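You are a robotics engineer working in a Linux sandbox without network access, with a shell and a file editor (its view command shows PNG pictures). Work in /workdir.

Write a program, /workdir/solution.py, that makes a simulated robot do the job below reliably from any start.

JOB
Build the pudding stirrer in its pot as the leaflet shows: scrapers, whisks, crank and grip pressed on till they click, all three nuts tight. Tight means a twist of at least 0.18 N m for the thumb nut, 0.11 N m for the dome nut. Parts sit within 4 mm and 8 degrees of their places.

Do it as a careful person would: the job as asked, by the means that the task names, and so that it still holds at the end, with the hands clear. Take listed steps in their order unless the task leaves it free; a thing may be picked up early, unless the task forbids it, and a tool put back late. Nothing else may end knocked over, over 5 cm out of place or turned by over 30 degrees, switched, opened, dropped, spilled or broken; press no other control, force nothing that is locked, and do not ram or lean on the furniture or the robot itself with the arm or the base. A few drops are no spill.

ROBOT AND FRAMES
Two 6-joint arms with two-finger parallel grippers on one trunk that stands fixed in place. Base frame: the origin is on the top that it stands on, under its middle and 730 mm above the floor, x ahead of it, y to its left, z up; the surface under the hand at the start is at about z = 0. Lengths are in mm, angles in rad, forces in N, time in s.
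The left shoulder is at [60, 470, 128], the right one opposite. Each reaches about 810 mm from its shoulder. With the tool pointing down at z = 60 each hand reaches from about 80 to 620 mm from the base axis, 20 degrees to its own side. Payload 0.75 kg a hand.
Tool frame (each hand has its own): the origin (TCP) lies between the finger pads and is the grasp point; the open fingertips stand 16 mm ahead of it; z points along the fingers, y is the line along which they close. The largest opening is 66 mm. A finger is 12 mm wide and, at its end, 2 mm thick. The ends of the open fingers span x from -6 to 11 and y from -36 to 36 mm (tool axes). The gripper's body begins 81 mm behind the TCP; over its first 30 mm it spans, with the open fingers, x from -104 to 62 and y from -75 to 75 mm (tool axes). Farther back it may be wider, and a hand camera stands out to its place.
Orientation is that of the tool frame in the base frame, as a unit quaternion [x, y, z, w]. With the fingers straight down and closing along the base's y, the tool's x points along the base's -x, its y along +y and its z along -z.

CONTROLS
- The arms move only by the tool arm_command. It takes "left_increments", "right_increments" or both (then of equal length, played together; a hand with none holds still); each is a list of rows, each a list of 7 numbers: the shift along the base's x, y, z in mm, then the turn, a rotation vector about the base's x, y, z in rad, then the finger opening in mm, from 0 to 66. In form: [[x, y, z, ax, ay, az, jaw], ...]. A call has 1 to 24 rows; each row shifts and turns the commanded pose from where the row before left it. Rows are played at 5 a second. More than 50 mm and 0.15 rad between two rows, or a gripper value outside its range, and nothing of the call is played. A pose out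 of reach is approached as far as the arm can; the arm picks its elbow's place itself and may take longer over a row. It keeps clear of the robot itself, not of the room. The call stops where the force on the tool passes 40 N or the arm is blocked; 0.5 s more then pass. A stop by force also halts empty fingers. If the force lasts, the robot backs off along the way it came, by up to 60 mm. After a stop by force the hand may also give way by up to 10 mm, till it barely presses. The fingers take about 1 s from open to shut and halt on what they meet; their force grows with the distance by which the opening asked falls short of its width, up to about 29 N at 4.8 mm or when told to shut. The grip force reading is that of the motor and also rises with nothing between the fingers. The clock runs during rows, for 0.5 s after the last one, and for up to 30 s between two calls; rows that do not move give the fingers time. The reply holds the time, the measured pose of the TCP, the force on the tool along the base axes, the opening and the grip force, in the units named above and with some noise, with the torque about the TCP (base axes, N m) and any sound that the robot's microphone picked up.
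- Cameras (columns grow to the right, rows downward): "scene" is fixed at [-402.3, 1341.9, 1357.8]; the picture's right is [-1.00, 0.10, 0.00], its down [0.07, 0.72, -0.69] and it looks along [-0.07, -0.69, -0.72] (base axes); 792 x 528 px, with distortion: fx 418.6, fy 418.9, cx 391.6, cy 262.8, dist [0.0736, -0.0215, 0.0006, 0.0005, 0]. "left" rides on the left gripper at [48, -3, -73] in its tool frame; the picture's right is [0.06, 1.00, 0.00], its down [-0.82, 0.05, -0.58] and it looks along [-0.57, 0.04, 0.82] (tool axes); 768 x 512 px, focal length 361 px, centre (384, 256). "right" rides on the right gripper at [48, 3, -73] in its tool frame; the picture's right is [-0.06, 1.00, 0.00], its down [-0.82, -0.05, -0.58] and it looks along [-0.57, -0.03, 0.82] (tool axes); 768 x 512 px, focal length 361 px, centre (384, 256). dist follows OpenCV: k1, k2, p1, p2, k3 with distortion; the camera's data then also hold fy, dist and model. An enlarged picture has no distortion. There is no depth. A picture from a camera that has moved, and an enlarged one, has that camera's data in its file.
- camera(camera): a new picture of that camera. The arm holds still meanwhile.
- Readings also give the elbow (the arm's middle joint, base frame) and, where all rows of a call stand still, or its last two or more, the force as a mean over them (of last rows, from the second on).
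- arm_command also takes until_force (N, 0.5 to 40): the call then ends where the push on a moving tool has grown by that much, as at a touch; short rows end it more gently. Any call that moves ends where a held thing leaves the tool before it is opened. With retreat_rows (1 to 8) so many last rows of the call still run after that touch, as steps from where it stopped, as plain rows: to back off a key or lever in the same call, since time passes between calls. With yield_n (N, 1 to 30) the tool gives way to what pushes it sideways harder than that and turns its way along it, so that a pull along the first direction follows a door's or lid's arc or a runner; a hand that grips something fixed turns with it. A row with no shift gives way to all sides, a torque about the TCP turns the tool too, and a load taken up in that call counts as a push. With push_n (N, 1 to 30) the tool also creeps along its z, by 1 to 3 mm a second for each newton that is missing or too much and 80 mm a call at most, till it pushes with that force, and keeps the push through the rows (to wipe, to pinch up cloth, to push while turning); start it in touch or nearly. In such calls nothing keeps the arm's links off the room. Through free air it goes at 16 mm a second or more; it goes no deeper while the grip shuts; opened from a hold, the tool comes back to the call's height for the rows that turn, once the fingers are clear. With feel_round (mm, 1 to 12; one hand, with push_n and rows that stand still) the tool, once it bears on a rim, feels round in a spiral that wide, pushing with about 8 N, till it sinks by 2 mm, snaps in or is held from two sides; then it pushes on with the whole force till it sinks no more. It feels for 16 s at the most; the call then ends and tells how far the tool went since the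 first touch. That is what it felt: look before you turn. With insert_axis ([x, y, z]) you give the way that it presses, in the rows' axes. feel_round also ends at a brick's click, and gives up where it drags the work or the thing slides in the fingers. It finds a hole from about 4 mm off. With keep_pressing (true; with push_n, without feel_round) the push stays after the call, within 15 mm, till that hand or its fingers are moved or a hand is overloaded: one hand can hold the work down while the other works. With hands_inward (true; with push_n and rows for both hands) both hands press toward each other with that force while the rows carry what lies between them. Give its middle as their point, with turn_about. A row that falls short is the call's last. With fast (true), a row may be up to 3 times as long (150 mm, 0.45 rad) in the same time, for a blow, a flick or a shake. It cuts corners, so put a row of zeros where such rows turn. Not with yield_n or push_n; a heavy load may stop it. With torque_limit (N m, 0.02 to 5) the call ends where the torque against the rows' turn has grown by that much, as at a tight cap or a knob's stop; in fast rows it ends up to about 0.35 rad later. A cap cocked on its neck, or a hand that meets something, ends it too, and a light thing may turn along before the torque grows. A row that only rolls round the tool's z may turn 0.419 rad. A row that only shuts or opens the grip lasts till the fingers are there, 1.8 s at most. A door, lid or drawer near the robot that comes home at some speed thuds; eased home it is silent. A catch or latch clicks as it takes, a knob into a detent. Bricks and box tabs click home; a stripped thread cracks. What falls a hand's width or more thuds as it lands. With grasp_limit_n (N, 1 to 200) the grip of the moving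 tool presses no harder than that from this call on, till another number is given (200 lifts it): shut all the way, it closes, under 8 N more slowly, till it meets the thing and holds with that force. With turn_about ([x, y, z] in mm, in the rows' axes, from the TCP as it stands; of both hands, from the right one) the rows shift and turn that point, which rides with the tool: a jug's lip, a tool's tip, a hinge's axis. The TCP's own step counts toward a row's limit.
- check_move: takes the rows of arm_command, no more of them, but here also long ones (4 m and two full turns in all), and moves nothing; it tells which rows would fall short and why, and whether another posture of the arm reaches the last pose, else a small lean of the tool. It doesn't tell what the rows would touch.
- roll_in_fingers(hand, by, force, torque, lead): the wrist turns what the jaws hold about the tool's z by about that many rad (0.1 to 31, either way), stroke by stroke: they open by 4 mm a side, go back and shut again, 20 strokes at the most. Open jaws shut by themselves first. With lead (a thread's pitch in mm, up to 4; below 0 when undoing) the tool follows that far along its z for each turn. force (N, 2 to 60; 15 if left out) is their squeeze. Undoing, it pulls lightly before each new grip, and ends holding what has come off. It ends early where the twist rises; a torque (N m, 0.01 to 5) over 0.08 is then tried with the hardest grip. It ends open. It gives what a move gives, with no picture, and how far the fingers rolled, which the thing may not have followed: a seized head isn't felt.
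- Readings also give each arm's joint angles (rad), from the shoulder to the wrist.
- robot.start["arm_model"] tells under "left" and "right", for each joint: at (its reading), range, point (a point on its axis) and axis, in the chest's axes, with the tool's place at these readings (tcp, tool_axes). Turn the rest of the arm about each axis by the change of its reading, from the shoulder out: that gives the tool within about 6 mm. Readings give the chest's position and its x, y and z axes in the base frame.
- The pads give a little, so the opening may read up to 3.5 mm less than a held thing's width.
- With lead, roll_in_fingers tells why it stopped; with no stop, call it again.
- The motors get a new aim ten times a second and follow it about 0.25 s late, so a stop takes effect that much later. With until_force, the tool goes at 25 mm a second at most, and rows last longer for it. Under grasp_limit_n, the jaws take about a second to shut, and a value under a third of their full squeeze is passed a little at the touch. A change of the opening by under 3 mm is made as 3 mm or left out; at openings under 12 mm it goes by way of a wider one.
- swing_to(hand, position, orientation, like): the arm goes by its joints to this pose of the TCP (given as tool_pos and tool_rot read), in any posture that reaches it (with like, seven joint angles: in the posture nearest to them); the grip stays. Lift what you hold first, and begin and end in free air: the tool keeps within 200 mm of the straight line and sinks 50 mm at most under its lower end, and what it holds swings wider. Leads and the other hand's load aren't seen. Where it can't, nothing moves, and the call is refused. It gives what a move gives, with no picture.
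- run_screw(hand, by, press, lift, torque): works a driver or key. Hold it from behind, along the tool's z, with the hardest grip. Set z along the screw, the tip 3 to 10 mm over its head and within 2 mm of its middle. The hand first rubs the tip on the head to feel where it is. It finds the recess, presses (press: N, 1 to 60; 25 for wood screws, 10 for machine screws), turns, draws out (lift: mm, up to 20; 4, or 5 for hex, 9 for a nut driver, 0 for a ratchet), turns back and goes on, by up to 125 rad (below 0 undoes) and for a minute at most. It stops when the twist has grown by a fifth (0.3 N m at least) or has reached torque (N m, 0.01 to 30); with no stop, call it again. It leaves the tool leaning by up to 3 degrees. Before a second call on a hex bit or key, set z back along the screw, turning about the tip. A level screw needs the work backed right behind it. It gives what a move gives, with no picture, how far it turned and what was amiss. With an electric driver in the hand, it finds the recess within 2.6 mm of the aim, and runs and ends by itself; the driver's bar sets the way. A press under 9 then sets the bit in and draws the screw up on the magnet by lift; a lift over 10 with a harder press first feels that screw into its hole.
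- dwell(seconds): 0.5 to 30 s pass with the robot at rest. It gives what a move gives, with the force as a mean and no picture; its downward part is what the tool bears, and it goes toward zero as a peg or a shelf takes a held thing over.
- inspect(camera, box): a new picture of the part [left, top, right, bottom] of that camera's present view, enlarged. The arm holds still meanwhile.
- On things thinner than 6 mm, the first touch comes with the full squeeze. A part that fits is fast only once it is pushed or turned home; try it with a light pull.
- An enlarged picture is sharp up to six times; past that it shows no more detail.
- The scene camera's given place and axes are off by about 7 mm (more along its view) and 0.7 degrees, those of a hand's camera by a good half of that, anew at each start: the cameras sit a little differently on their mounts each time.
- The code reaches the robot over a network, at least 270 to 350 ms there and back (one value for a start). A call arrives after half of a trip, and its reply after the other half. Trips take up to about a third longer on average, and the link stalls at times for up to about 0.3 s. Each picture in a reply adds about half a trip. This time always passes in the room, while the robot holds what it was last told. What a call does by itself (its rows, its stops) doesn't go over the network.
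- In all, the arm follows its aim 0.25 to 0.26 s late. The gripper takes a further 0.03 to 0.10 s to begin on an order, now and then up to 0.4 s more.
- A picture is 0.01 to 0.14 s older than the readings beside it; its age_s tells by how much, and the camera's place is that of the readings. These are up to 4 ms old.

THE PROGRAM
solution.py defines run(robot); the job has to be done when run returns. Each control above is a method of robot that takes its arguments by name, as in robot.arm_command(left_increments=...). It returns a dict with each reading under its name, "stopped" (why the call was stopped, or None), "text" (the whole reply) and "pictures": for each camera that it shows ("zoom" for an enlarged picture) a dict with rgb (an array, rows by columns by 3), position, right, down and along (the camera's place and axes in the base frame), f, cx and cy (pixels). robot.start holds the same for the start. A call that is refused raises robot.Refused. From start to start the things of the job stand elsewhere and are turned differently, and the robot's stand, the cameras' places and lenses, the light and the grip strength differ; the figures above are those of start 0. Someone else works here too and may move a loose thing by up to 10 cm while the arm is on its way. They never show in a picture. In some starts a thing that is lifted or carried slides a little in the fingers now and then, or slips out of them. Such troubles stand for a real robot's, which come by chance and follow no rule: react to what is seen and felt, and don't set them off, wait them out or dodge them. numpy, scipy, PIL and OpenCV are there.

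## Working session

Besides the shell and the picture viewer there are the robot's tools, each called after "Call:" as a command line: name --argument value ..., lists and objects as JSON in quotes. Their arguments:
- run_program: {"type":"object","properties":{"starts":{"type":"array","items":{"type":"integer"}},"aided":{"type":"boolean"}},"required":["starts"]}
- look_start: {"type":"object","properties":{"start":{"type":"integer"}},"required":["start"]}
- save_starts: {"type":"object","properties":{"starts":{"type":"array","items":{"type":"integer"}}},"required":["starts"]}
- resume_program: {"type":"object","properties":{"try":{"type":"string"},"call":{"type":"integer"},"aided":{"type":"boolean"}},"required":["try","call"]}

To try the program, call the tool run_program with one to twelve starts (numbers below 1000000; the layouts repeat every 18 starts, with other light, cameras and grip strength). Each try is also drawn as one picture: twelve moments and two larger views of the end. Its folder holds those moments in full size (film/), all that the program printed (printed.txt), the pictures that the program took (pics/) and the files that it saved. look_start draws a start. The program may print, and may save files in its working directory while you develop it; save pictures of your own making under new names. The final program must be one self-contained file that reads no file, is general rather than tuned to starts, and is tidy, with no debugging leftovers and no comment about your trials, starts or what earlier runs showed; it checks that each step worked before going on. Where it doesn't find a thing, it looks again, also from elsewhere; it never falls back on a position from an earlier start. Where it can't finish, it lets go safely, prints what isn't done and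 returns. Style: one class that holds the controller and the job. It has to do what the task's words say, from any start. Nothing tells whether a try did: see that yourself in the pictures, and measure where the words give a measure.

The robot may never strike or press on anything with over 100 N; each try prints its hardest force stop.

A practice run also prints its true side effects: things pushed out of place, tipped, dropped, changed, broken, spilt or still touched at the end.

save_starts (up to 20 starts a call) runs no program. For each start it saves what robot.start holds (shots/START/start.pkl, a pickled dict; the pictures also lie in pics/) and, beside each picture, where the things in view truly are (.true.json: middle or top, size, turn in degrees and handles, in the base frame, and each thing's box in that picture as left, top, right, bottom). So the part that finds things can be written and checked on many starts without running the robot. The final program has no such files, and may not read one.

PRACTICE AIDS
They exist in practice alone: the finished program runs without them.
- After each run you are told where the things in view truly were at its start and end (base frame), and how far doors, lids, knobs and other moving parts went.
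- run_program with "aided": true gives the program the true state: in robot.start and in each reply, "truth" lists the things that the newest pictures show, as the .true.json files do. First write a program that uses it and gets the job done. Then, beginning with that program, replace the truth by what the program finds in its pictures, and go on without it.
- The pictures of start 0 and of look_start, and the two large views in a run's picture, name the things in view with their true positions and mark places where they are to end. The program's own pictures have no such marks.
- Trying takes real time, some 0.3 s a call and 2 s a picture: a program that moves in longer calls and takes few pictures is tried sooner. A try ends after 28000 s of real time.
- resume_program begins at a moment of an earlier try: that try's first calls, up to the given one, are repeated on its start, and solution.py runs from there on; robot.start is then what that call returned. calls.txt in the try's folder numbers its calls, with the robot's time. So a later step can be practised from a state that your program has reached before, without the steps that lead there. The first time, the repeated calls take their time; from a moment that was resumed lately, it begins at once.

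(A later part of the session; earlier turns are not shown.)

```bash
cd /workdir && cat src/00_geometry.py src/10_calibration.py src/20_shapes.py
```

```text
"""Builds the pudding stirrer in its pot with two soft arms and their hand cameras.

The arms are first calibrated against the printed leaflet. Parts are then found and
measured by fitting their outlines to pictures, stood upright where they lie otherwise,
and fitted in the leaflet's order. Every step is checked before the next one begins.
Lengths are in mm, angles in rad; a pose is a 4 x 4 matrix in the base frame.
"""
import re
from dataclasses import dataclass
from functools import lru_cache
from itertools import combinations, product
from types import SimpleNamespace

import cv2
import numpy as np
from scipy import ndimage
from scipy.optimize import least_squares
from scipy.spatial.transform import Rotation

# ---------------------------------------------------------------- poses

X, Y, Z = np.eye(3)


def pose(position=(0, 0, 0), rotation=None):
    matrix = np.eye(4)
    matrix[:3, 3] = position
    if rotation is not None:
        matrix[:3, :3] = rotation
    return matrix


def shift(x=0.0, y=0.0, z=0.0):
    return pose((x, y, z))


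def turn(vector):
    """The pose that turns about the origin by a rotation vector."""
    return pose(rotation=cv2.Rodrigues(np.asarray(vector, float))[0])


def nudge(step):
    """The pose for three shifts followed by three turns."""
    return pose(step[:3], cv2.Rodrigues(np.asarray(step[3:], float))[0])


def inverse(matrix):
    rotation = matrix[:3, :3].T
    return pose(-rotation @ matrix[:3, 3], rotation)


def apply(matrix, points):
    return np.asarray(points, float) @ matrix[:3, :3].T + matrix[:3, 3]


def rotation_between(first, second):
    """The rotation vector, in base axes, that leads from one pose to the other."""
    return Rotation.from_matrix(second[:3, :3] @ first[:3, :3].T).as_rotvec()


def norm(vectors):
    return np.linalg.norm(vectors, axis=-1)


def unit(vectors):
    vectors = np.asarray(vectors, float)
    return vectors / np.maximum(norm(vectors), 1e-9)[..., None]


def wrap(angle, period=2 * np.pi):
    return (angle + period / 2) % period - period / 2


def heading(vector):
    return np.arctan2(vector[1], vector[0])


def angle_between(first, second):
    return np.arccos(np.clip(unit(first) @ unit(second), -1, 1))


def swing(first, second):
    """The least turn that takes one direction into another."""
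    return turn(unit(np.cross(first, second)) * angle_between(first, second))


def about(point, motion):
    """A turn about a point instead of the origin."""
    return pose(point) @ motion @ pose(-np.asarray(point))


def level(angle):
    """The level unit vector with this heading."""
    return np.array([np.cos(angle), np.sin(angle), 0.0])


def tool_pose(position, yaw, lean=0.0):
    """A tool that points down, its camera looking toward yaw; lean lifts the fingers that way."""
    return pose(position) @ turn(yaw * Z) @ turn((np.pi - lean) * Y)


# ---------------------------------------------------------------- arms

HANDS = ("left", "right")
OTHER = {"left": "right", "right": "left"}
ELBOW_SET, UPPER_ARM, FOREARM, HAND_LENGTH = 59.55, 300.0, 300.0, 199.8
JOINT_LOW = np.array([-2.9, -1.7, 0.45, -2.8, 0.25, -2.93])
JOINT_HIGH = np.array([2.9, 1.14, 2.75, 2.8, 2.1, 2.93])
FRICTION_BAND = np.array([2.5, 12.0, 6.0, 2.5, 3.0, 2.5]) / 1000
JOINT_STIFFNESS = np.array([250, 480, 420, 100, 100, 20]) * 1000.0
PITCH_JOINTS = np.array([0, 1, 1, 0, 1, 0])
STROKE = np.array([8, 14, 18, -14, -24, 14]) / 1000
JOINT_STEP = np.array([0.08, 0.07, 0.09, 0.14, 0.14, 0.14])
SHOULDER = np.eye(6)[1]
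OPEN, FREE_AIR = 66.0, 22.0
PICTURE, FOCAL = np.array([768, 512]), 361.4


def chain(side, joints):
    """The tool's pose from the shoulder, and each joint's point and axis."""
    links = ((0, 0, 0), (0, 0, 0), (ELBOW_SET, 0, UPPER_ARM), (0, 0, FOREARM), (0, 0, 0), (0, 0, 0))
    axes = (-side * Z, Y, Y, -side * Z, Y, -side * Z)
    frame, lines = np.eye(4), []
    for link, axis, angle in zip(links, axes, joints):
        frame = frame @ nudge((*link, *axis * angle))
        lines.append((frame[:3, 3], frame[:3, :3] @ axis))
    return frame @ shift(z=HAND_LENGTH), np.array(lines)


def jacobian(side, joints, point=None):
    """How a point that rides on the tool shifts, and how the tool turns, with each joint."""
    tool, lines = chain(side, joints)
    point = tool[:3, 3] if point is None else apply(tool, point)
    return np.vstack([np.cross(lines[:, 1], point - lines[:, 0]).T, lines[:, 1].T])


def solve_chain(side, tool):
    """The elbow-up joint angles for a tool pose from the shoulder; None beyond reach."""
    wrist = tool[:3, 3] - HAND_LENGTH * tool[:3, 2]
    reach, upper, bend = norm(wrist), np.hypot(ELBOW_SET, UPPER_ARM), np.arctan2(ELBOW_SET, UPPER_ARM)
    cosine = (reach ** 2 - upper ** 2 - FOREARM ** 2) / (2 * upper * FOREARM)
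    if abs(cosine) > 1:
        return None
    elbow = np.arccos(cosine)
    shoulder = (np.arctan2(norm(wrist[:2]), wrist[2]) - bend
                - np.arctan2(FOREARM * np.sin(elbow), upper + FOREARM * cosine))
    waist = heading(wrist)
    rest = (turn(waist * Z) @ turn((shoulder + elbow + bend) * Y))[:3, :3].T @ tool[:3, :3]
    return np.array([-side * waist, shoulder, elbow + bend, -side * heading(rest[:, 2]),
                     np.arccos(np.clip(rest[2, 2], -1, 1)), -side * np.arctan2(rest[2, 1], -rest[2, 0])])


def true_tool(arm, joints):
    """Where the tool really is when the motors read these angles."""
    return arm.base @ chain(arm.side, joints + arm.offset)[0]


def read_tool(arm, joints):
    """Where the robot takes the tool to be when the motors read these angles."""
    return arm.shoulder @ chain(arm.side, joints)[0]


def joints_for(arm, tool):
    """The motor angles that really put the tool at a pose; None outside the joints' ranges."""
    joints = solve_chain(arm.side, inverse(arm.base) @ tool)
    if joints is None:
        return None
    both = np.array([joints, joints - arm.offset])
    return both[1] if (both > JOINT_LOW).all() and (both < JOINT_HIGH).all() else None


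def strain(joints):
    """How awkward a posture is: it grows near full stretch and near the joints' limits."""
    near = np.minimum(joints - JOINT_LOW, JOINT_HIGH - joints)
    return (np.maximum(1 - near / (0.5, 0.3, 0.55, 0.6, 0.15, 0.7), 0) ** 2).sum() * 3 + 0.05 * abs(joints[5])


# ---------------------------------------------------------------- pictures

def lens(view):
    return np.array([[view.f, 0, view.centre[0]], [0, view.f, view.centre[1]], [0, 0, 1]])


def project(view, points):
    """Pixels of base-frame points."""
    local = apply(inverse(view.pose), points)
    return view.f * local[..., :2] / np.maximum(local[..., 2:], 1.0) + view.centre


def rays(view, pixels):
    """Base-frame directions through pixels."""
    flat = (np.asarray(pixels, float) - view.centre) / view.f
    return unit(np.concatenate([flat, np.ones_like(flat[..., :1])], -1) @ view.pose[:3, :3].T)


def onto_level(view, pixels, height):
    """Where the rays through pixels meet a level plane."""
    along, origin = rays(view, pixels), view.pose[:3, 3]
    return origin + along * ((height - origin[2]) / np.minimum(along[..., 2], -1e-3))[..., None]


def plane_to_pixels(view, plane):
    """The homography from a plane's x and y to a picture."""
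    return lens(view) @ (inverse(view.pose) @ plane)[:3, [0, 1, 3]]


# ---------------------------------------------------------------- calibration on the leaflet

def print_features(view, plane=None):
    """Features of a picture, taken from a square-on view of the plane where one is given."""
    grey = cv2.cvtColor(view.rgb, cv2.COLOR_RGB2GRAY)
    to_pixels = np.eye(3)
    if plane is not None:
        to_pixels = plane_to_pixels(view, plane) @ np.array([[0.7, 0, -280], [0, 0.7, -210], [0, 0, 1]])
        grey = cv2.warpPerspective(grey, to_pixels, (800, 600), flags=cv2.INTER_CUBIC | cv2.WARP_INVERSE_MAP)
    grey = cv2.convertScaleAbs(grey, alpha=200 / max(np.percentile(grey, 95), 20))
    keys, descriptors = cv2.SIFT_create(1000, contrastThreshold=0.02,
                                        enable_precise_upscale=True).detectAndCompute(grey, None)
    spots = np.array([key.pt for key in keys]).reshape(-1, 2)
    pixels = np.c_[spots, np.ones(len(spots))] @ to_pixels.T
    return SimpleNamespace(spots=spots, pixels=pixels[:, :2] / pixels[:, 2:], descriptors=descriptors)


def match_print(first, second, most=60):
    """Pixel pairs that show the same spots of one flat print in two pictures."""
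    none = np.zeros((0, 2)), np.zeros((0, 2))
    if min(len(first.spots), len(second.spots)) < 30:
        return none
    matches = cv2.BFMatcher().knnMatch(first.descriptors, second.descriptors, k=2)
    a, b = np.array([(best.queryIdx, best.trainIdx) for best, second_best in matches
                     if best.distance < 0.7 * second_best.distance], int).reshape(-1, 2).T
    moved = norm(first.pixels[a] - second.pixels[b]) > 3
    a, b = a[moved], b[moved]
    agree = cv2.findHomography(first.spots[a], second.spots[b], cv2.RANSAC, 1.2)[1] if len(a) >= 25 else None
    if agree is None or agree.sum() < 25:
        return none
    kept = np.random.default_rng(0).permutation(np.flatnonzero(agree))[:most]
    return first.pixels[a[kept]], second.pixels[b[kept]]


def locate_print(first, second):
    """The plane of the print that two pictures share, its z pointing away from them; or None."""
    a, b = match_print(print_features(first), print_features(second), 400)
    if len(a) < 40:
        return None
    cameras = [lens(view) @ inverse(view.pose)[:3] for view in (first, second)]
    points = cv2.triangulatePoints(*cameras, a.T, b.T)
    points = (points[:3] / points[3]).T
    middle = np.percentile(points, [5, 95], axis=0).mean(0)
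    normal = np.linalg.svd(points - points.mean(0), full_matrices=False)[2][2]
    normal *= np.sign(normal @ (middle - first.pose[:3, 3]))
    across = unit(np.cross(normal, Z))
    return pose(middle, np.c_[across, np.cross(normal, across), normal])


ARM_PRIOR = np.r_[np.radians([2, 1, 1, 4, 2, 2.5]), [3] * 3, np.radians([0.4] * 3), [2] * 3, np.radians([0.15] * 3)]


def adjusted(arm, errors):
    """An arm with errors of its joints, its camera's mount and its base put in."""
    return SimpleNamespace(side=arm.side, offset=errors[:6], mount=arm.given_mount @ nudge(errors[6:12]),
                           base=arm.shoulder @ nudge(errors[12:]))


def fit_arms(arms, views, pairs, plane):
    """The arms' errors that make all pictures agree on the print, and what misfit is left."""
    index = np.concatenate([np.tile([i, j], (len(a), 1)) for (i, j), (a, _) in pairs.items()])
    first, second = (np.concatenate([pair[k] for pair in pairs.values()]) for k in (0, 1))
    first = np.c_[first, np.ones(len(first))]
    scale = np.r_[ARM_PRIOR, ARM_PRIOR, 100, 0.3, 0.3]

    def misfit(guess):
        errors = guess * scale
        models = {hand: adjusted(arms[hand], part) for hand, part in zip(HANDS, errors[:-3].reshape(2, -1))}
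        sheet = plane @ nudge((0, 0, *errors[-3:], 0))
        maps = np.array([lens(view) @ (inverse(true_tool(models[view.hand], view.joints) @ models[view.hand].mount)
                                       @ sheet)[:3, [0, 1, 3]] for view in views])
        on_sheet = np.einsum("nij,nj->ni", np.linalg.inv(maps)[index[:, 0]], first)
        seen = np.einsum("nij,nj->ni", maps[index[:, 1]], on_sheet)
        return seen[:, :2] / seen[:, 2:] - second

    guess, weight = np.zeros(len(scale)), np.full(len(first), 0.1)
    for tolerance in (8.0, 2.0, 0.8, 0.6):
        guess = least_squares(lambda g: np.r_[(misfit(g) * weight[:, None]).ravel(), g], guess,
                              method="lm", x_scale=1.0, xtol=1e-3, ftol=1e-3).x
        left = norm(misfit(guess))
        weight = 0.7 / np.sqrt(1 + (left / tolerance) ** 2)
    return dict(zip(HANDS, (guess * scale)[:-3].reshape(2, -1))), np.median(left)


# ---------------------------------------------------------------- shapes

def circle(radius, height, at=(0, 0), count=None):
    angles = np.linspace(0, 2 * np.pi, count or int(np.clip(4 * radius, 16, 96)), endpoint=False)
    return np.c_[at[0] + radius * np.cos(angles), at[1] + radius * np.sin(angles), np.full(len(angles), height)]


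def oblong(length, width, height, corner=0.0, at=(0, 0)):
    """The outline of a level rectangle, with rounded corners where a radius is given."""
    arc = np.linspace(0, np.pi / 2, 5) if corner else [0.0]
    return np.array([np.array([at[0] + x * (length / 2 - corner), at[1] + y * (width / 2 - corner), height])
                     + corner * level(angle + quarter * np.pi / 2)
                     for quarter, (x, y) in enumerate(((1, 1), (-1, 1), (-1, -1), (1, -1))) for angle in arc])


def solid(*rings, drawn=True):
    """A convex solid from level outlines, lowest first: its planes, and its edges with their two faces."""
    rings = np.array(rings, float)
    following = np.roll(rings, -1, 1)
    sides = unit(np.cross((following - rings)[:-1] + (following - rings)[1:], rings[1:] - rings[:-1]))
    faces = np.concatenate([np.broadcast_to(-Z, sides[:1].shape), sides, np.broadcast_to(Z, sides[:1].shape)])
    edges = np.concatenate([np.stack([rings, following, faces[:-1], faces[1:]], 2),
                            np.stack([rings[:-1], rings[1:], np.roll(sides, 1, 1), sides], 2)]).reshape(-1, 4, 3)
    normals = np.vstack([-Z, Z, sides.reshape(-1, 3)])
    planes = np.c_[normals, (normals @ rings.reshape(-1, 3).T).max(1)]
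    return SimpleNamespace(planes=[planes], edges=edges if drawn else edges[:0], corners=rings.reshape(-1, 3))


def lathe(*profile, at=(0, 0), drawn=True):
    """A round solid from pairs of radius and height."""
    count = len(circle(max(radius for radius, _ in profile), 0))
    return solid(*[circle(radius, height, at, count) for radius, height in profile], drawn=drawn)


def block(length, width, low, high, corner=0.0, at=(0, 0), bevel=0.0, drawn=True):
    """A box; with a bevel, its upper and lower edges are rounded."""
    steps = [(bevel * (1 - np.sin(angle)), bevel * (1 - np.cos(angle))) for angle in np.linspace(0, np.pi / 2, 5)]
    steps = steps if bevel else [(0, 0)]
    levels = [(inset, low + rise) for inset, rise in steps] + [(inset, high - rise) for inset, rise in steps[::-1]]
    return solid(*[oblong(length - 2 * inset, width - 2 * inset, height, corner and max(corner - inset, 0.05), at)
                   for inset, height in levels], drawn=drawn)


def mark(outline, normal):
    """A closed line on a face, such as the mouth of a hole."""
    outline = np.array(outline, float)
    normals = np.broadcast_to(normal, outline.shape)
    return SimpleNamespace(planes=[], corners=outline,
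                           edges=np.stack([outline, np.roll(outline, -1, 0), normals, normals], 1))


def shape(*pieces, spacing=1.5):
    """Solids and marks joined into one body, with points spread along all edges."""
    edges = np.concatenate([piece.edges for piece in pieces])
    lengths = norm(edges[:, 1] - edges[:, 0])
    counts = np.maximum(np.round(lengths / spacing), 1).astype(int)
    owner = np.repeat(np.arange(len(edges)), counts)
    share = (np.arange(len(owner)) - (np.cumsum(counts) - counts)[owner] + 0.5) / counts[owner]
    start, end, normals = edges[owner, 0], edges[owner, 1], edges[owner, 2:]
    bend = (normals[:, 0] * normals[:, 1]).sum(1)
    planes = [planes for piece in pieces for planes in piece.planes]
    corners = np.vstack([piece.corners for piece in pieces])
    middle, points = (corners.min(0) + corners.max(0)) / 2, start + share[:, None] * (end - start)
    hull = points[np.unique(np.round(points / (2 * spacing)), axis=0, return_index=True)[1]]
    return SimpleNamespace(points=points, tangents=unit(end - start), normals=normals, hull=hull,
                           low=corners.min(0), high=corners.max(0),
                           lengths=(lengths / counts)[owner], sharp=(bend < 0.89) | (bend > 1 - 1e-9),
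                           planes=np.vstack(planes), firsts=np.cumsum([0] + [len(each) for each in planes[:-1]]),
                           corners=corners, middle=middle, radius=norm(corners - middle).max(),
                           edges=edges, owner=owner, share=share)


def moved(body, place):
    """A body as a piece of a larger shape, in which it lies at this place."""
    rotation = place[:3, :3].T
    normals = body.planes[:, :3] @ rotation
    planes = np.c_[normals, body.planes[:, 3] + normals @ place[:3, 3]]
    return SimpleNamespace(planes=np.split(planes, body.firsts[1:]), corners=apply(place, body.corners),
                           edges=np.concatenate([apply(place, body.edges[:, :2]), body.edges[:, 2:] @ rotation], 1))


def depth_inside(body, points):
    """How deep points, given in the body's own frame, lie inside it; below 0 they are outside."""
    beyond = points @ body.planes[:, :3].T - body.planes[:, 3]
    return -np.maximum.reduceat(beyond, body.firsts, 1).min(1)


def hidden_by(body, points, eye):
    """Which points the body hides from an eye; all in the body's own frame."""
    normals = body.planes[:, :3].astype(np.float32).T
    beyond = points.astype(np.float32) @ normals - (body.planes[:, 3] - 0.05).astype(np.float32)
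    slope = (eye - points).astype(np.float32) @ normals
    crossing = -beyond / np.where(np.abs(slope) < 1e-6, np.float32(1e-6), slope)
    enters = np.maximum.reduceat(np.where(slope <= -1e-6, crossing, 0), body.firsts, 1)
    leaves = np.minimum.reduceat(np.where(slope > -1e-6, crossing, 1), body.firsts, 1)
    return (np.maximum(enters, 0) < np.minimum(leaves, 1)).any(1)


def clearance(body, place, others, enough=30.0):
    """About how far a placed body keeps from other placed bodies; below 0 they overlap."""
    least = enough
    for other, there in others:
        for first, second, into in ((body, other, inverse(there) @ place), (other, body, inverse(place) @ there)):
            points = apply(into, first.hull)
            points = points[((points > second.low - least - 1) & (points < second.high + least + 1)).all(1)]
            if len(points):
                least = min(least, -depth_inside(second, points).max())
    return least
```

```bash
cd /workdir && cat src/25_parts.py src/30_fitting.py
```

```text
# ---------------------------------------------------------------- the parts, each in its own frame
# The origin lies under the middle of the part's hole or axis, and z is up as it is fitted.

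RIM, STUD, TANG, PIN, CRANK_PIN, KNOB, HUB = 80.0, 103.5, 60.0, 46.0, 59.0, 47.5, 13.3
ENDS = (1, -1)
CLICKING, PEGGED = ("scraper", "whisk", "crank", "grip"), ("scraper", "whisk", "thumb nut", "dome nut", "grip")
YAWS, PITCHES = np.arange(24) * np.pi / 12, (0, 0.2, -0.2, 0.45, -0.45)


def peg(radius, low, high, at=(0, 0), chamfer=1.0):
    return lathe((radius, low), (radius, high - chamfer), (radius - chamfer, high), at=at)


def segment(radius, chord, height):
    angles = np.linspace(np.arcsin(chord / radius), np.pi - np.arcsin(chord / radius), 13)
    return np.c_[radius * np.cos(angles), radius * np.sin(angles), np.full(13, height)]


def pot_pieces():
    yield from (mark(circle(radius, height), Z) for radius, height in ((81.5, RIM), (84.6, RIM), (85.5, 78.7)))
    for first, second in zip(circle(1, 0, count=24), np.roll(circle(1, 0, count=24), -1, 0)):
        stave = np.array([82.5 * first, 84.5 * first, 84.5 * second, 82.5 * second])
        yield solid(stave, stave + 79.5 * Z, drawn=False)
    for end in ENDS:
        yield block(40, 39.5, 75.5, RIM, at=(102 * end, 0))
        yield block(13.4, 47, 68.5, 79.8, 3, (128.7 * end, 0), 2.9)
        yield peg(3, RIM, 103, (STUD * end, 0))


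def paddle_pieces():
    yield from (block(153.4, 14, 0, 5), block(14, 153.4, 0, 5), peg(4.9, 70.5, 110.3, chamfer=0.6), peg(4, 110, 122.3))
    yield lathe((7.95, 5), (7.95, 66.5), (7.2, 69), (5.5, 70.5))
    for end in ENDS:
        yield block(14, 3.8, 5, 27, at=(TANG * end, 0))
        yield peg(2.95, 5, 23.5, (0, PIN * end))


WHISK_ENDS = (lathe((8, 0), (8.45, 0.5), (8.45, 20)), peg(7.5, 48, 62, chamfer=2))
BODIES = {
    "pot": shape(*pot_pieces(), spacing=2.5),
    "paddle": shape(*paddle_pieces(), spacing=2),
    "scraper": shape(block(29.8, 13.3, 0, 24, 2), block(29.8, 13.3, 24, 54.9, 2.05, bevel=2), block(34, 1.8, 2.5, 52.5),
                     mark(oblong(15, 4.8, 0), -Z)),
    "whisk": shape(*WHISK_ENDS, mark(circle(3.5, 20), Z), mark(circle(4.3, 0), -Z)),
    "bridge": shape(block(240, 32, 0, 12, 6), mark(circle(11.1, 12), Z),
                    *[mark(circle(4.3, 12, (STUD * end, 0)), Z) for end in ENDS], spacing=2),
    "bush": shape(lathe((8.65, 0), (9.85, 1.2), (9.85, 11)), lathe((16, 11), (16, 20.6), (15.6, 21)),
                  mark(circle(5.55, 21), Z), mark(circle(5.55, 1), -Z)),
    "thumb nut": shape(lathe((13.3, 0), (13.3, 13.9)), mark(circle(3.3, 13.9), Z), mark(circle(3.3, 0), -Z)),
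    "lid": shape(solid(segment(86.3, 18, 5.5), segment(86.3, 18, 7.4)), solid(segment(79, 19, 0), segment(79, 19, 5.5)),
                 lathe((8.3, 7.4), (8.3, 11.2), at=(0, KNOB)), peg(11, 11.2, 23.5, (0, KNOB), 2.1), spacing=2),
    "crank": shape(lathe((12, 0), (12, HUB)), mark(circle(5.4, HUB), Z), block(63, 16, 0, 7.8, 6.5, (36.5, 0), 0.8),
                   peg(4, 7.8, 33.9, (CRANK_PIN, 0), 1.2)),
    "dome nut": shape(lathe((12.8, 0), (12.8, 13), (11, 17), (7.5, 18.9), (3.5, 19.8), (0.3, 20)),
                      mark(circle(5.3, 0), -Z), mark(circle(4.3, 1), -Z)),
    "grip": shape(lathe((11, 0), (11, 27.2)), lathe((11, 27.2), (13.5, 33.5), (12, 40.8), (5.9, 43.8)),
                  mark(circle(5.3, 0), -Z)),
    "narrow board": shape(block(260, 310, 0, 10, 12), spacing=3),
    "wide board": shape(block(280, 310, 0, 10, 12), spacing=3),
}
BOARDS = ("narrow board", "wide board")


BULKS = dict(BODIES, whisk=shape(*WHISK_ENDS, lathe((8.5, 17), (15, 26), (17.4, 35), (15, 44), (8.5, 52))))
TABLE, LEAFLET = shape(block(2000, 3000, -50, 0), spacing=100), shape(block(440, 330, 0, 30), spacing=5)
ARM_FOOT = shape(lathe((100, 0), (100, 25)), lathe((65, 0), (65, 150)), spacing=5)
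TRUNK = shape(lathe((52, 0), (52, 110), at=(20, 5)), lathe((25, 0), (25, 330), at=(-15, 5)), spacing=5)
POT_ROOM = shape(lathe((86, 0), (86, RIM)), block(272, 48, 66, 103), spacing=5)
POT_SHADOW = shape(lathe((86, 0), (86, RIM)), block(272, 48, 0, 103), spacing=5)

# width: between the pads, held from above. top, side, bottom: the height on the part that the pads' middle takes
# when the fingers come from there. clear: how far over its seat it is carried. entry: how far over its seat it meets
# its peg or rim. symmetry: 0 for a round part.
KINDS = {name: SimpleNamespace(width=width, top=top, side=side, bottom=bottom, clear=clear, entry=entry, symmetry=symmetry)
         for name, width, top, side, bottom, clear, entry, symmetry in (
             ("pot", None, None, None, None, None, None, 2),
             ("paddle", 10, 85, None, None, 105, 79, 2),
             ("scraper", 13, 40, 13, 8, 78, 22, 2),
             ("whisk", 15, 57.5, 9, 8, 78, 18.5, 0),
             ("bridge", 32, 6.5, None, None, 66, 47, 2),
             ("bush", 32, 16.8, 16, 3.5, 62, 46, 0),
             ("thumb nut", 27, 7.5, 7, 6, 35, 11, 0),
             ("lid", 22, 16, None, None, 62, 12, 1),
             ("crank", 24, 7.5, None, None, 45, 25, 1),
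             ("dome nut", 26, 7.5, 7, 4, 35, 12, 0),
             ("grip", 27, 33, 9, 6, 48, 26, 0))}

# count: how many there are. tilts: in degrees, at which it can lie. floors: the heights at which it may be found.
# tint: what its red, green and blue are weighed by, so that it comes out at about 1 against its surroundings.
PLAIN, GREY, BLACK, WHITE = (0, 0, 0), (-0.8, 0, 1.3), (-0.7, -1.3, 1.3), (-0.8, 0, 1.5)
RED, BRASS, BEECH = (1.2, -1.2, 0), (0, 1.6, -1.6), (0, 7.6, -5.9)
LOOKS = {name: SimpleNamespace(count=count, tilts=tilts, floors=floors, tint=np.float32(tint))
         for name, count, tilts, floors, tint in (
             ("narrow board", 1, [0], [0], PLAIN),
             ("wide board", 1, [0], [0], PLAIN),
             ("pot", 1, [0], [0], PLAIN),
             ("paddle", 1, [0], [0, 10], GREY),
             ("bridge", 1, [0], [0, 10, 18], PLAIN),
             ("lid", 2, [0], [0, 10], PLAIN),
             ("crank", 1, [0], [0, 10], GREY),
             ("scraper", 2, [0, 90], [0, 10], RED),
             ("thumb nut", 2, [0, 90], [0, 10], BRASS),
             ("bush", 1, [0, 90, 180], [0, 10], WHITE),
             ("dome nut", 1, [0, 90, 180], [0, 10], BLACK),
             ("whisk", 2, [0, 90, 108], [0, 10], BLACK),
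             ("grip", 1, [0, 86], [0, 10], BEECH))}


def holds(kind, way, pitch=0.0):
    """Tool poses on a part, in its frame, with the fingers coming from its top, side or bottom."""
    sizes = KINDS[kind]
    if getattr(sizes, way) is None:
        return []
    pad = (0, KNOB * (kind == "lid"), getattr(sizes, way))
    if kind in ("scraper", "bridge", "crank"):
        yaws = np.array([0, np.pi]) + np.pi / 2 * (way == "side")
    else:
        yaws = YAWS
    leans = {"top": [0], "side": [np.pi / 2, -np.pi / 2], "bottom": [np.pi]}[way]
    on_tool = PAD * (0, 0, 1) if way == "top" and kind.endswith("nut") else PAD
    return [tool_pose(pad, yaw, lean + pitch) @ pose(-on_tool) for yaw in yaws for lean in leans]


def turned(kind, seats):
    """Seats, each in all the turns that look alike for this kind of part."""
    count = KINDS[kind].symmetry or 16
    return [seat @ turn(2 * np.pi * k / count * Z) for seat in seats for k in range(count)]


def squeezed(kind, hold):
    """A part's pose on the tool once the pads have turned it square to them and drawn it to their middle."""
    if kind in ("scraper", "bridge"):
        face = max(hold[:3, :2].T, key=lambda axis: abs(axis[1]))
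        hold = about(PAD, swing(face, np.sign(face[1]) * Y)) @ hold
    else:
        hold = about(PAD, swing(hold[:3, 2], hold[:3, 2] * (1, 0, 1))) @ hold
    return shift(y=-apply(hold, (0, KNOB * (kind == "lid"), 0))[1]) @ hold


def span_between(kind, hold, depth=18.0):
    """How wide a part is between the pads, down to some depth, given its pose on the tool."""
    points = apply(hold, BULKS[kind].points)
    near = (np.abs(points - (PAD[0], 0, depth - 16)) < (9, OPEN / 2, 16)).all(1)
    return 2 * np.abs(points[near, 1]).max() if near.any() else 0.0


# ---------------------------------------------------------------- the gripper, in the tool's frame

PAD, TIP, PAD_GIVE = np.array([4.5, 0.0, 11.0]), np.array([5.5, 0.0, 16.0]), 1.3
NUT_DEPTH = 19.5
FINGER = ((-72, -20, 20, 7.5, 28), (-50, -28.5, 29.5, 6.9, 28), (-20, -16, 19, 3.8, 21), (0, -7, 13, 1.7, 10.5),
          (16, 0, 10, 0, 2))


@lru_cache(maxsize=None)
def fingers(opening):
    """The two fingers and their rail."""
    pair = [solid(*[oblong(x1 - x0, y1 - y0, z, at=((x0 + x1) / 2, end * (opening + y0 + y1) / 2))
                    for z, x0, x1, y0, y1 in FINGER]) for end in ENDS]
    return shape(*pair, block(42, 152, -102, -72))


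HOUSING = shape(block(70, 152, -103, -90), block(42, 20, -93, -71, at=(41, 0)), block(80, 66, -235, -100, at=(-5, 0)),
                solid(oblong(76, 56, -137, at=(-75, 0)), oblong(76, 56, -112, at=(-75, 0)), oblong(14, 56, -92, at=(-99, 0))),
                spacing=3)
ROLLING_HAND = shape(lathe((56, -72), (56, -50), (22, 16)), lathe((84, -103), (84, -71)), lathe((118, -137), (118, -92)),
                     lathe((58, -235), (58, -137)), spacing=4)
ARM_LINK = shape(block(70, 80, -30, FOREARM), spacing=8)


# ---------------------------------------------------------------- fitting shapes to pictures

# How far a pose may be off: three shifts, then three turns.
LOOSE, STANDING = (20, 20, 20, 0.5, 0.5, 0.5), (10, 10, 1.5, 0.015, 0.015, 0.2)
UNMOVED, THREADED = (1, 1, 1, 0.02, 0.02, 0.02), (2, 2, 1, 0.005, 0.005, 0.001)
HELD, RESTING = (2.5, 1.2, 1.5, 0.02, 0.12, 0.06), (10, 10, 4, 0.2, 0.2, 0.2)
LIKELY = 0.38


def prepared(view):
    """The picture as smoothed log brightness, and the edge strength that stands out from its grain."""
    if not hasattr(view, "tones"):
        view.tones = cv2.GaussianBlur(np.log(view.rgb.astype(np.float32) + 20), (0, 0), 1.0)
        view.grain = max(3.0 * np.median(norm(np.diff(view.tones[::4], axis=1))), 0.02)
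    return view.tones


def sample(image, pixels):
    pixels = pixels.astype(np.float32)
    return cv2.remap(image, pixels[..., 0], pixels[..., 1], cv2.INTER_LINEAR, borderMode=cv2.BORDER_REPLICATE)


def seen_edges(body, place, view, others=(), most=350):
    """The edge points of a placed body that a picture shows, with their pixels and normals there."""
    eye = view.pose[:3, 3]
    own_eye = apply(inverse(place), eye)
    facing = np.einsum("nkj,nj->nk", body.normals, own_eye - body.points) > 0
    chosen = np.flatnonzero((facing[:, 0] != facing[:, 1]) | (facing[:, 0] & body.sharp))
    pixels = project(view, apply(place, body.points[chosen]))
    chosen = chosen[((pixels > 3) & (pixels < PICTURE - 4)).all(1)]
    chosen = chosen[::len(chosen) // most + 1]
    for other, there in ((body, place), *others, *view.fingers):
        back = inverse(there)
        chosen = chosen[~hidden_by(other, apply(back @ place, body.points[chosen]), apply(back, eye))]
    points = apply(place, body.points[chosen])
    pixels = project(view, points)
    along = project(view, points + 0.1 * body.tangents[chosen] @ place[:3, :3].T) - pixels
    scale = view.f / np.maximum(apply(inverse(view.pose), points)[:, 2], 1.0)
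    return SimpleNamespace(points=points, pixels=pixels, normals=unit(along)[:, ::-1] * (1, -1), scale=scale,
                           weights=body.lengths[chosen] * norm(along) / (0.1 * scale), chosen=chosen)


def edge_candidates(view, edges, span):
    """Offsets and strengths of the picture's edges across each edge point."""
    steps = np.arange(-span, span + 1.0)
    across = edges.pixels[:, None] + steps[:, None] * edges.normals[:, None]
    aside = edges.normals[:, None, ::-1] * (2.0, -2.0)
    profile = sum(sample(prepared(view), across + side * aside) for side in (-1, 0, 1)) / 3
    slope = norm(profile[:, 2:] - profile[:, :-2]) / 2
    before, here, after = slope[:, :-2], slope[:, 1:-1], slope[:, 2:]
    peak = (here > before) & (here >= after)
    offsets = steps[2:-2] + peak * 0.5 * (after - before) / np.maximum(2 * here - before - after, 1e-9)
    return offsets, peak * here ** 2 / (here ** 2 + view.grain ** 2)


def fit_shape(body, place, views, others=(), reach=3.0, play=LOOSE, axes=None):
    """Refine a pose on the pictures' edges; returns it with the share of edges that agree.

    play is how far the pose is expected to be off, along and about the given axes. Each
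    picture may also slide a little, for what the calibration leaves over.
    """
    axes = np.eye(3) if axes is None else axes[:3, :3]
    stiffness = np.r_[1 / np.array(play, float) ** 2, np.full(2 * len(views), 1 / 0.25 ** 2)]
    total, score = np.zeros(len(stiffness)), 0.0
    for width in [reach / 1.8 ** k for k in range(9) if reach / 1.8 ** k > 0.3] + [0.22, 0.18]:
        middle, blocks = apply(place, body.middle), []
        for k, view in enumerate(views):
            edges = seen_edges(body, place, view, others)
            if len(edges.points) < 5:
                continue
            sight = edges.points - view.pose[:3, 3]
            normal = unit(np.cross(sight, edges.normals[:, ::-1] * (1, -1) @ view.pose[:3, :2].T))
            normal *= np.sign((normal * (edges.normals @ view.pose[:3, :2].T)).sum(1))[:, None]
            per_mm = ((project(view, edges.points + 0.1 * normal) - edges.pixels) * edges.normals).sum(1) / 0.1
            spread = np.maximum(width, 0.9 / per_mm)
            offsets, strengths = edge_candidates(view, edges, int(np.median(per_mm * (2.5 * spread + 0.6))) + 3)
            rows = np.zeros((len(normal), len(total)))
            rows[:, :6] = np.c_[normal @ axes, np.cross(edges.points - middle, normal) @ axes]
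            rows[:, 6 + 2 * k:8 + 2 * k] = edges.normals
            blocks.append((rows, offsets / per_mm[:, None], strengths, spread, edges.weights / edges.weights.sum()))
        if not blocks:
            return place, 0.0
        total_before, step = np.r_[total[:6], np.zeros(len(total) - 6)], np.r_[np.zeros(6), total[6:]]
        for _ in range(4):
            system, pull, scores = np.diag(stiffness), -stiffness * total_before, []
            for rows, offsets, strengths, spread, weights in blocks:
                likely = strengths * np.exp(-0.5 * ((offsets - (rows @ step)[:, None]) / spread[:, None]) ** 2)
                best = likely.argmax(1)[:, None]
                likely, offset = (np.take_along_axis(values, best, 1)[:, 0] for values in (likely, offsets))
                weight = 40 * weights * likely / (likely + 0.25) / spread ** 2
                system, pull = system + rows.T @ (rows * weight[:, None]), pull + rows.T @ (weight * offset)
                scores.append(weights @ likely)
            step, score = np.linalg.solve(system, pull), np.sum(scores) / len(views)
        total = total_before + step
        place = pose(axes @ step[:3]) @ about(middle, turn(axes @ step[3:6])) @ place
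    return place, score
```

```bash
cd /workdir && cat src/50_controller.py src/55_travel.py
```

```text
# ---------------------------------------------------------------- the controller and the job

ATTEMPTS = 5


class Trouble(Exception):
    """A step did not work out."""


@dataclass(eq=False)
class Part:
    """A part as it was last seen; once it is fitted, it has a base and a seat on that."""
    kind: str
    place: np.ndarray
    base: object = None
    seat: np.ndarray = None


class StirrerBuilder:
    """Drives the robot and builds the stirrer."""

    def __init__(self, robot):
        self.robot = robot
        self.arms = {}
        for hand, side in zip(HANDS, (1, -1)):
            shoulder = pose(np.add(robot.start["arm_model"][hand]["point"][1], robot.start["chest position"]))
            self.arms[hand] = SimpleNamespace(side=side, shoulder=shoulder, base=shoulder, offset=np.zeros(6),
                                              lead=np.zeros(6), axis=-Z, jaw=OPEN, held=None, parked=False)
        self.parts, self.supports, self.fixtures, self.stands = [], [], [], []
        self.random, self.clicked, self.mishaps = np.random.default_rng(0), False, 0
        self.take_readings(robot.start)
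        for hand, arm in self.arms.items():
            arm.given_mount = inverse(read_tool(arm, arm.joints)) @ self.camera_pose(robot.start["pictures"][hand])
            arm.mount = arm.given_mount

    def note(self, text):
        print(f"{self.reply['clock']:6.0f} s  {text}")

    # ------------------------------------------------------------ readings and pictures

    def take_readings(self, reply):
        """Keep a reply; the coarse joint angles are sharpened with the finer tool position."""
        self.reply = reply
        self.clicked |= any(line.startswith("heard") and ("snap" in line or "click" in line)
                            for line in reply["text"].splitlines())
        for hand, arm in self.arms.items():
            joints = np.delete(reply[hand + "_joint angles"], 2)
            tool = read_tool(arm, joints)
            told = pose(reply[hand + "_tool_pos"], Rotation.from_quat(reply[hand + "_tool_rot"]).as_matrix())
            weight = np.r_[[1 / 0.1] * 3, [1 / 0.001] * 3]
            gap = np.r_[told[:3, 3] - tool[:3, 3], rotation_between(tool, told)]
            system = np.vstack([jacobian(arm.side, joints) * weight[:, None], np.eye(6) / 0.0006])
            arm.joints = joints + np.linalg.lstsq(system, np.r_[gap * weight, np.zeros(6)], rcond=None)[0]
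            arm.width = reply[hand + "_width"]
            arm.force = np.array(reply[hand + "_wrist_force"], float)

    def tool(self, hand):
        return true_tool(self.arms[hand], self.arms[hand].joints)

    @staticmethod
    def camera_pose(picture):
        left, _, right = np.linalg.svd(np.c_[picture["right"], picture["down"], picture["along"]])
        return pose(picture["position"], left @ right)

    def photograph(self, hand, box=None):
        """A picture of a hand's camera, or an enlarged part of it, with its calibrated pose."""
        if box is None:
            picture = self.robot.camera(camera=hand)["pictures"][hand]
        else:
            picture = self.robot.inspect(camera=hand, box=[int(edge) for edge in box])["pictures"]["zoom"]
        arm = self.arms[hand]
        joints = solve_chain(arm.side, inverse(arm.shoulder) @ self.camera_pose(picture) @ inverse(arm.given_mount))
        joints = arm.joints if joints is None else arm.joints + wrap(joints - arm.joints)
        tool = true_tool(arm, joints)
        return SimpleNamespace(hand=hand, rgb=picture["rgb"], f=picture["f"], joints=joints, tool=tool,
                               centre=np.array([picture["cx"], picture["cy"]]) - 0.5, pose=tool @ arm.mount,
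                               fingers=[(fingers(round(each.width)), tool if each is arm else self.tool(name))
                                        for name, each in self.arms.items()])

    # ------------------------------------------------------------ motion

    def reaches(self, hand, *tools):
        return all(joints_for(self.arms[hand], tool) is not None for tool in tools)

    def straight_path(self, hand, goal, step, start=None):
        """Joint angles along a straight line to a tool pose, one set for each row."""
        arm = self.arms[hand]
        start = arm.joints if start is None else start
        end = joints_for(arm, goal)
        if end is None:
            raise Trouble(f"the {hand} hand cannot reach {np.round(goal[:3, 3])}")
        origin = true_tool(arm, start)[:3, 3]
        count = int(np.ceil(max(norm(goal[:3, 3] - origin) / step, np.abs(end - start).max() / 0.12, 0.01)))
        path = []
        for share in np.arange(1, count + 1) / count:
            swung = start + share * (end - start)
            between = pose(origin + share * (goal[:3, 3] - origin), true_tool(arm, swung)[:3, :3])
            joints = solve_chain(arm.side, inverse(arm.base) @ between)
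            path.append(swung if joints is None else swung + wrap(joints - arm.offset - swung))
        return path

    def order(self, hand, rows, **options):
        """Send rows to an arm, keep track of the axis that they command, and notice a knock or a lost part."""
        arm = self.arms[hand]
        for first in range(0, len(rows), 24):
            batch = [[*np.array(row, float).tolist(), float(arm.jaw)] for row in rows[first:first + 24]]
            self.take_readings(self.robot.arm_command(**{hand + "_increments": batch}, **options))
            stopped, read = self.reply["stopped"] or "", read_tool(arm, arm.joints)[:3, 2]
            last = re.search(r"row (\d+)", stopped)
            for row in batch[:int(last[1]) - 1] if last else batch:
                arm.axis = apply(turn(row[3:6]), arm.axis)
            if "measured one" in stopped or angle_between(arm.axis, read) > 0.08:
                arm.axis = read
            if stopped:
                arm.lead = np.zeros(6)
            if arm.held and (arm.width < 3 or "left the tool" in stopped):
                part, arm.held = arm.held, None
                part.place = self.tool(hand) @ arm.hold
                raise Trouble(f"the {part.kind} has slipped out of the fingers")
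            if stopped and not options:
                raise Trouble(stopped)
            if stopped:
                return False
        return True

    def play(self, hand, path, rest=0, relax=False, **options):
        """Run a joint path. Each joint's command leads by its friction band, so that it follows at once."""
        arm = self.arms[hand]
        lead, run, arm.parked = arm.lead, np.zeros(6), False
        last, command, rows = arm.joints, read_tool(arm, arm.joints + lead), []
        aims = []
        for joints in path:
            run = np.where(run * (joints - last) >= 0, run, 0) + joints - last
            lead = np.where(np.abs(run) > 0.0012, np.sign(run) * FRICTION_BAND, lead)
            aims.append(joints + lead)
            last = joints
        if relax:
            lead = lead * PITCH_JOINTS
            aims.append(last + lead)
        for aim in (read_tool(arm, joints) for joints in aims):
            row = np.r_[aim[:3, 3] - command[:3, 3], rotation_between(command, aim)]
            pieces = int(max(norm(row[:3]) / 49.5, norm(row[3:]) / 0.148)) + 1
            rows += [row / pieces] * pieces
            command = aim
        if self.order(hand, rows + [np.zeros(6)] * rest, **options):
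            slack = np.clip(lead + last - arm.joints, -FRICTION_BAND, FRICTION_BAND)
            arm.lead = np.where(np.abs(run) > 0.006, lead, slack)

    def move(self, hand, *goals, step=45.0, rest=0, **options):
        """Move along straight lines through tool poses."""
        path = []
        for goal in goals:
            path += self.straight_path(hand, goal, step, path[-1] if path else None)
        self.play(hand, path, rest, **options)

    def settle(self, hand, goal, point=(0, 0, 0), across=0.35, height=1.0, tries=6):
        """Bring a point on the tool to its place; tells how far sideways it is left off.

        Every try comes down along the same short stroke, so friction does the same each time.
        """
        arm = self.arms[hand]
        end = joints_for(arm, goal)
        if end is None:
            raise Trouble(f"the {hand} hand cannot reach {np.round(goal[:3, 3])}")
        for attempt in range(tries):
            self.play(hand, [end - share * STROKE for share in (1, 1, 0.6, 0.25, 0)], relax=True)
            tool = self.tool(hand)
            gap, twist = apply(goal, point) - apply(tool, point), rotation_between(tool, goal)
            if norm(gap[:2]) < across and abs(gap[2]) < height and norm(twist) < 0.015:
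                break
            arm.lead = arm.lead + max(1 - 1 / (attempt + 1), 0.0) * (end - arm.joints)
        return norm(gap[:2])

    def slacken(self, hand):
        """Take the lead off the joints, so that the hand does not creep on when it is shaken."""
        arm = self.arms[hand]
        self.order(hand, [-jacobian(arm.side, arm.joints) @ arm.lead])
        arm.lead = np.zeros(6)

    def set_jaw(self, hand, opening):
        self.arms[hand].jaw = min(opening, OPEN)
        self.order(hand, [np.zeros(6)])

    # ------------------------------------------------------------ calibration

    def looking_at(self, hand, target, eye, roll=0.0, row=170):
        """The tool pose that puts the camera at eye and shows target in a row of the picture."""
        mount = self.arms[hand].mount
        sight = unit(mount[:3, :3] @ (0, (row - 256) / 361, 1))
        along = unit(np.subtract(target, eye))
        yaw = heading(along)
        lean = np.arccos(-along[2]) - np.arctan2(-sight[0], sight[2])
        rotation = (turn(roll * along) @ tool_pose((0, 0, 0), yaw, lean))[:3, :3]
        return pose(eye - rotation @ mount[:3, 3], rotation)

    def find_leaflet(self):
        """The leaflet's plane, from two pictures taken side by side."""
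        for hand, aim in (("left", 0.0), ("right", 0.0), ("left", 250.0), ("right", -250.0)):
            side, views = self.arms[hand].side, []
            for y in (170 * side, 90 * side):
                self.move(hand, self.looking_at(hand, (620, aim, 130), np.array([270, y, 310]), row=130), rest=1)
                views.append(self.photograph(hand))
            plane = locate_print(*views)
            if plane is not None and 0.2 < -plane[2, 2] < 0.9:
                return hand, plane
            self.park(hand)
        raise Trouble("the leaflet is not to be seen")

    def calibration_poses(self, hand, plane):
        """Reachable poses high over the table that see the leaflet with very different joint angles."""
        arm, random, found = self.arms[hand], self.random, []
        while len(found) < 150:
            eye = random.uniform((150, -60, 230), (430, 380, 420)) * (1, arm.side, 1)
            tool = self.looking_at(hand, plane[:3, 3], eye, random.uniform(-1.5, 1.5), random.uniform(90, 400))
            joints = joints_for(arm, tool)
            if (joints is not None and tool[2, 3] > 210 and tool[0, 3] < 450 and -tool[2, 2] > 0.35
                    and unit(plane[:3, 3] - eye) @ plane[:3, 2] > 0.65 and 0.5 < joints[4] < 2.0):
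                found.append((joints, tool))
        chosen = [0]
        spread = np.array([joints for joints, _ in found])
        spread /= spread.std(0)
        while len(chosen) < 12:
            chosen.append(np.argmax(norm(spread[:, None] - spread[chosen]).min(1)))
        return [tool for _, tool in sorted((found[k] for k in chosen), key=lambda item: item[0][5])]

    def calibrate(self):
        """Measure the errors of the joints' readings and of the cameras' mounts."""
        self.park("right")
        for _ in range(3):
            first, plane = self.find_leaflet()
            views = []
            for hand in (first, OTHER[first]):
                for tool in self.calibration_poses(hand, plane):
                    self.move(hand, tool, rest=2)
                    views.append(self.photograph(hand))
                self.park(hand)
            features = [print_features(view, plane) for view in views]
            pairs = {(i, j): match_print(features[i], features[j])
                     for i, j in combinations(range(len(views)), 2) if j - i in (1, 2, 4, 7, 11, 16)}
            pairs = {key: pair for key, pair in pairs.items() if len(pair[0])}
            if len(pairs) >= 40:
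                errors, misfit = fit_arms(self.arms, views, pairs, plane)
                self.note(f"calibrated on {len(pairs)} pairs of pictures to {misfit:.2f} px")
                if misfit < 1.0:
                    for hand, arm in self.arms.items():
                        vars(arm).update(vars(adjusted(arm, errors[hand])))
                    return plane
        raise Trouble("the arms could not be calibrated on the leaflet")

    # ------------------------------------------------------------ keeping clear

    def obstacles(self, *but):
        """All that stands on the table and the boards, apart from some parts and from what the hands hold."""
        left_out = [*but, *(arm.held for arm in self.arms.values())]
        return self.fixtures + [(BULKS[part.kind], part.place) for part in self.parts if part not in left_out]

    def arm_bulk(self, hand, joints=None, opening=None):
        """A hand's fingers, housing, forearm and load as placed bodies."""
        arm = self.arms[hand]
        tool, lines = chain(arm.side, (arm.joints if joints is None else joints) + arm.offset)
        elbow, along = lines[2, 0], unit(lines[4, 0] - lines[2, 0])
        forearm = pose(elbow, np.c_[np.cross(lines[2, 1], along), lines[2, 1], along])
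        bulk = [(fingers(round(opening or arm.width)), tool), (HOUSING, tool), (ARM_LINK, forearm)]
        bulk += [(BULKS[arm.held.kind], tool @ arm.hold)] if arm.held else []
        return [(body, arm.base @ place) for body, place in bulk]

    def room(self, hand, tool, others, opening=None, enough=30.0):
        """How far a gripper at this pose keeps from other bodies."""
        opening = self.arms[hand].width if opening is None else opening
        return clearance(fingers(round(opening)), tool, others, clearance(HOUSING, tool, others, enough + 5) - 5)

    def arm_room(self, hand, joints, others, enough, opening=None):
        """How far an arm and its load keep from other bodies."""
        for body, place in self.arm_bulk(hand, joints, opening):
            enough = clearance(body, place, others, enough)
        return enough

    def is_free(self, hand, joints, others, margin):
        return self.arm_room(hand, joints, others, margin) >= margin

    def way_out(self, hand, joints, others, opening=None):
        """A short straight way from a cramped posture into free air: its joint angles, the room at its end,
        and whether it is safe."""
        arm = self.arms[hand]
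        tool, room = true_tool(arm, joints), self.arm_room(hand, joints, others, FREE_AIR, opening)
        slanted = [unit(level(yaw) + rise * Z) for rise in (1.5, 0.3) for yaw in YAWS[::3]]
        best = (-np.inf, [joints], room)
        for direction in (Z, -tool[:3, 2], None, *slanted):
            path, rooms = [joints], [room]
            while rooms[-1] < FREE_AIR and len(path) < 20:
                step = (joints - 0.018 * len(path) * SHOULDER if direction is None
                        else joints_for(arm, pose(8 * len(path) * direction) @ tool))
                if step is None or np.abs(step - path[-1]).max() > 0.15:
                    break
                path.append(step)
                rooms.append(self.arm_room(hand, step, others, FREE_AIR, opening))
            merit = min(min(rooms) - min(room, 12) + 1.5, 0) - 0.5 * (FREE_AIR - rooms[-1])
            best = max(best, (merit, path, rooms), key=lambda way: way[0])
            if merit == 0:
                break
        _, path, rooms = best
        return SimpleNamespace(path=path, room=rooms[-1], safe=min(rooms) > min(room, 7) - 1.5 and rooms[-1] > 8)

    def travel(self, hand, goal, rest=0, alone=True):
        """Swing to a pose, by straight ways where it is cramped, with the shoulder lifted as far as obstacles ask."""
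        arm = self.arms[hand]
        if joints_for(arm, goal) is None:
            raise Trouble(f"the {hand} hand cannot reach {np.round(goal[:3, 3])}")
        others = self.supports + self.obstacles() + self.arm_bulk(OTHER[hand])
        opening, last_resort = max(arm.width, arm.jaw), not alone or self.arms[OTHER[hand]].parked
        leaving = self.way_out(hand, arm.joints, others, opening)
        coming = self.way_out(hand, joints_for(arm, goal), others, None if arm.held else arm.jaw)
        start, end = leaving.path[-1], coming.path[-1]
        for margin, lift in product((20.0, 13.0, 7.0) if last_resort else (20.0,), (0.0, 0.12, 0.25, 0.4, 0.6)):
            stops = [start, start - lift * SHOULDER, end - lift * SHOULDER, end] if lift else [start, end]
            path = np.vstack([np.linspace(a, b, int(np.abs((b - a) / JOINT_STEP).max() * 20 / margin) + 2)[1:]
                              for a, b in zip(stops, stops[1:])])
            needs = np.min([way.room - 2 + 5 * np.abs((path - way.path[-1]) / JOINT_STEP).max(1)
                            for way in (leaving, coming)], axis=0).clip(max=margin)
            if coming.safe and all(self.arm_room(hand, joints, others, need, None if arm.held else arm.jaw) >= need
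                                   for joints, need in zip(path, needs)):
                return self.play(hand, [*leaving.path[:0:-2][::-1], *path, *coming.path[:-1:2][::-1]], rest)
        if last_resort:
            raise Trouble(f"the {hand} hand finds no free way to {np.round(goal[:3, 3])}")
        self.park(OTHER[hand])
        return self.travel(hand, goal, rest)

    def park(self, hand):
        arm = self.arms[hand]
        if not arm.parked:
            self.travel(hand, tool_pose((270, 400 * arm.side, 270), -0.3 * arm.side), alone=False)
            arm.parked = True

    # ------------------------------------------------------------ looking

    def close_up(self, hand, body, place, margin=8.0):
        """An enlarged picture of a placed body from where the hand is; None if it is out of view."""
        camera = SimpleNamespace(pose=self.tool(hand) @ self.arms[hand].mount, f=FOCAL, centre=PICTURE / 2)
        corners = apply(place, body.corners)
        pixels = project(camera, corners)
        margin *= FOCAL / norm(corners - camera.pose[:3, 3]).min()
        low, high = np.maximum(pixels.min(0) - margin, 0), np.minimum(pixels.max(0) + margin, PICTURE)
        if (high - low).min() < 10:
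            return None
        size = PICTURE * np.clip(np.ceil(((high - low) / PICTURE).max() * 128), 22, 128) / 128
        corner = np.clip(np.round((low + high - size) / 2), 0, PICTURE - size)
        return self.photograph(hand, None if size[0] > 700 else (*corner, *(corner + size)))

    def viewpoints(self, hand, target, distance, slopes, screens, count):
        """Free poses that see a point past some screening bodies, from well spread directions."""
        arm, found, chosen = self.arms[hand], [], []
        for yaw, slope in product(np.arange(20) * np.pi / 10, np.radians(slopes)):
            sight = np.cos(slope) * level(yaw) - np.sin(slope) * Z
            for eye in (target - distance * sight, target - 1.3 * distance * sight):
                tool = self.looking_at(hand, target, eye, row=115)
                joints = joints_for(arm, tool)
                if joints is not None and tool[0, 3] > 90 and tool[2, 3] > 95 and abs(joints[5]) < 2.2:
                    found.append(SimpleNamespace(tool=tool, joints=joints, sight=sight, eye=eye))
                    break
        others = self.obstacles() + self.arm_bulk(OTHER[hand])
        screens = [(body, place) for body, place in screens if depth_inside(body, apply(inverse(place), [target])) < -12]
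        while found and len(chosen) < count:
            last = chosen[-1].joints if chosen else arm.joints
            best = max(found, key=lambda each: min([norm(each.sight - other.sight) for other in chosen] + [0.95])
                       - 0.004 * np.abs((each.joints - last) / JOINT_STEP).max())
            found = [each for each in found if each is not best]
            if self.is_free(hand, best.joints, others, 28.0) and not any(
                    hidden_by(body, apply(inverse(place), [target]), apply(inverse(place), best.eye))[0]
                    for body, place in screens):
                chosen.append(best)
        return [each.tool for each in chosen]

    def look_at(self, body, place, slopes, screens=(), count=3):
        """Enlarged pictures of a placed body from several sides, by the nearest free hand."""
        target, views = apply(place, body.middle), []
        hand = min(HANDS, key=lambda each: norm(target - self.arms[each].base[:3, 3]) + 1000 * bool(self.arms[each].held))
        self.park(OTHER[hand])
        for tool in self.viewpoints(hand, target, max(215.0, 2.3 * body.radius), slopes, screens, count):
            self.travel(hand, tool, rest=2)
            views.append(self.close_up(hand, body, place, 12.0))
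        return [view for view in views if view]
```

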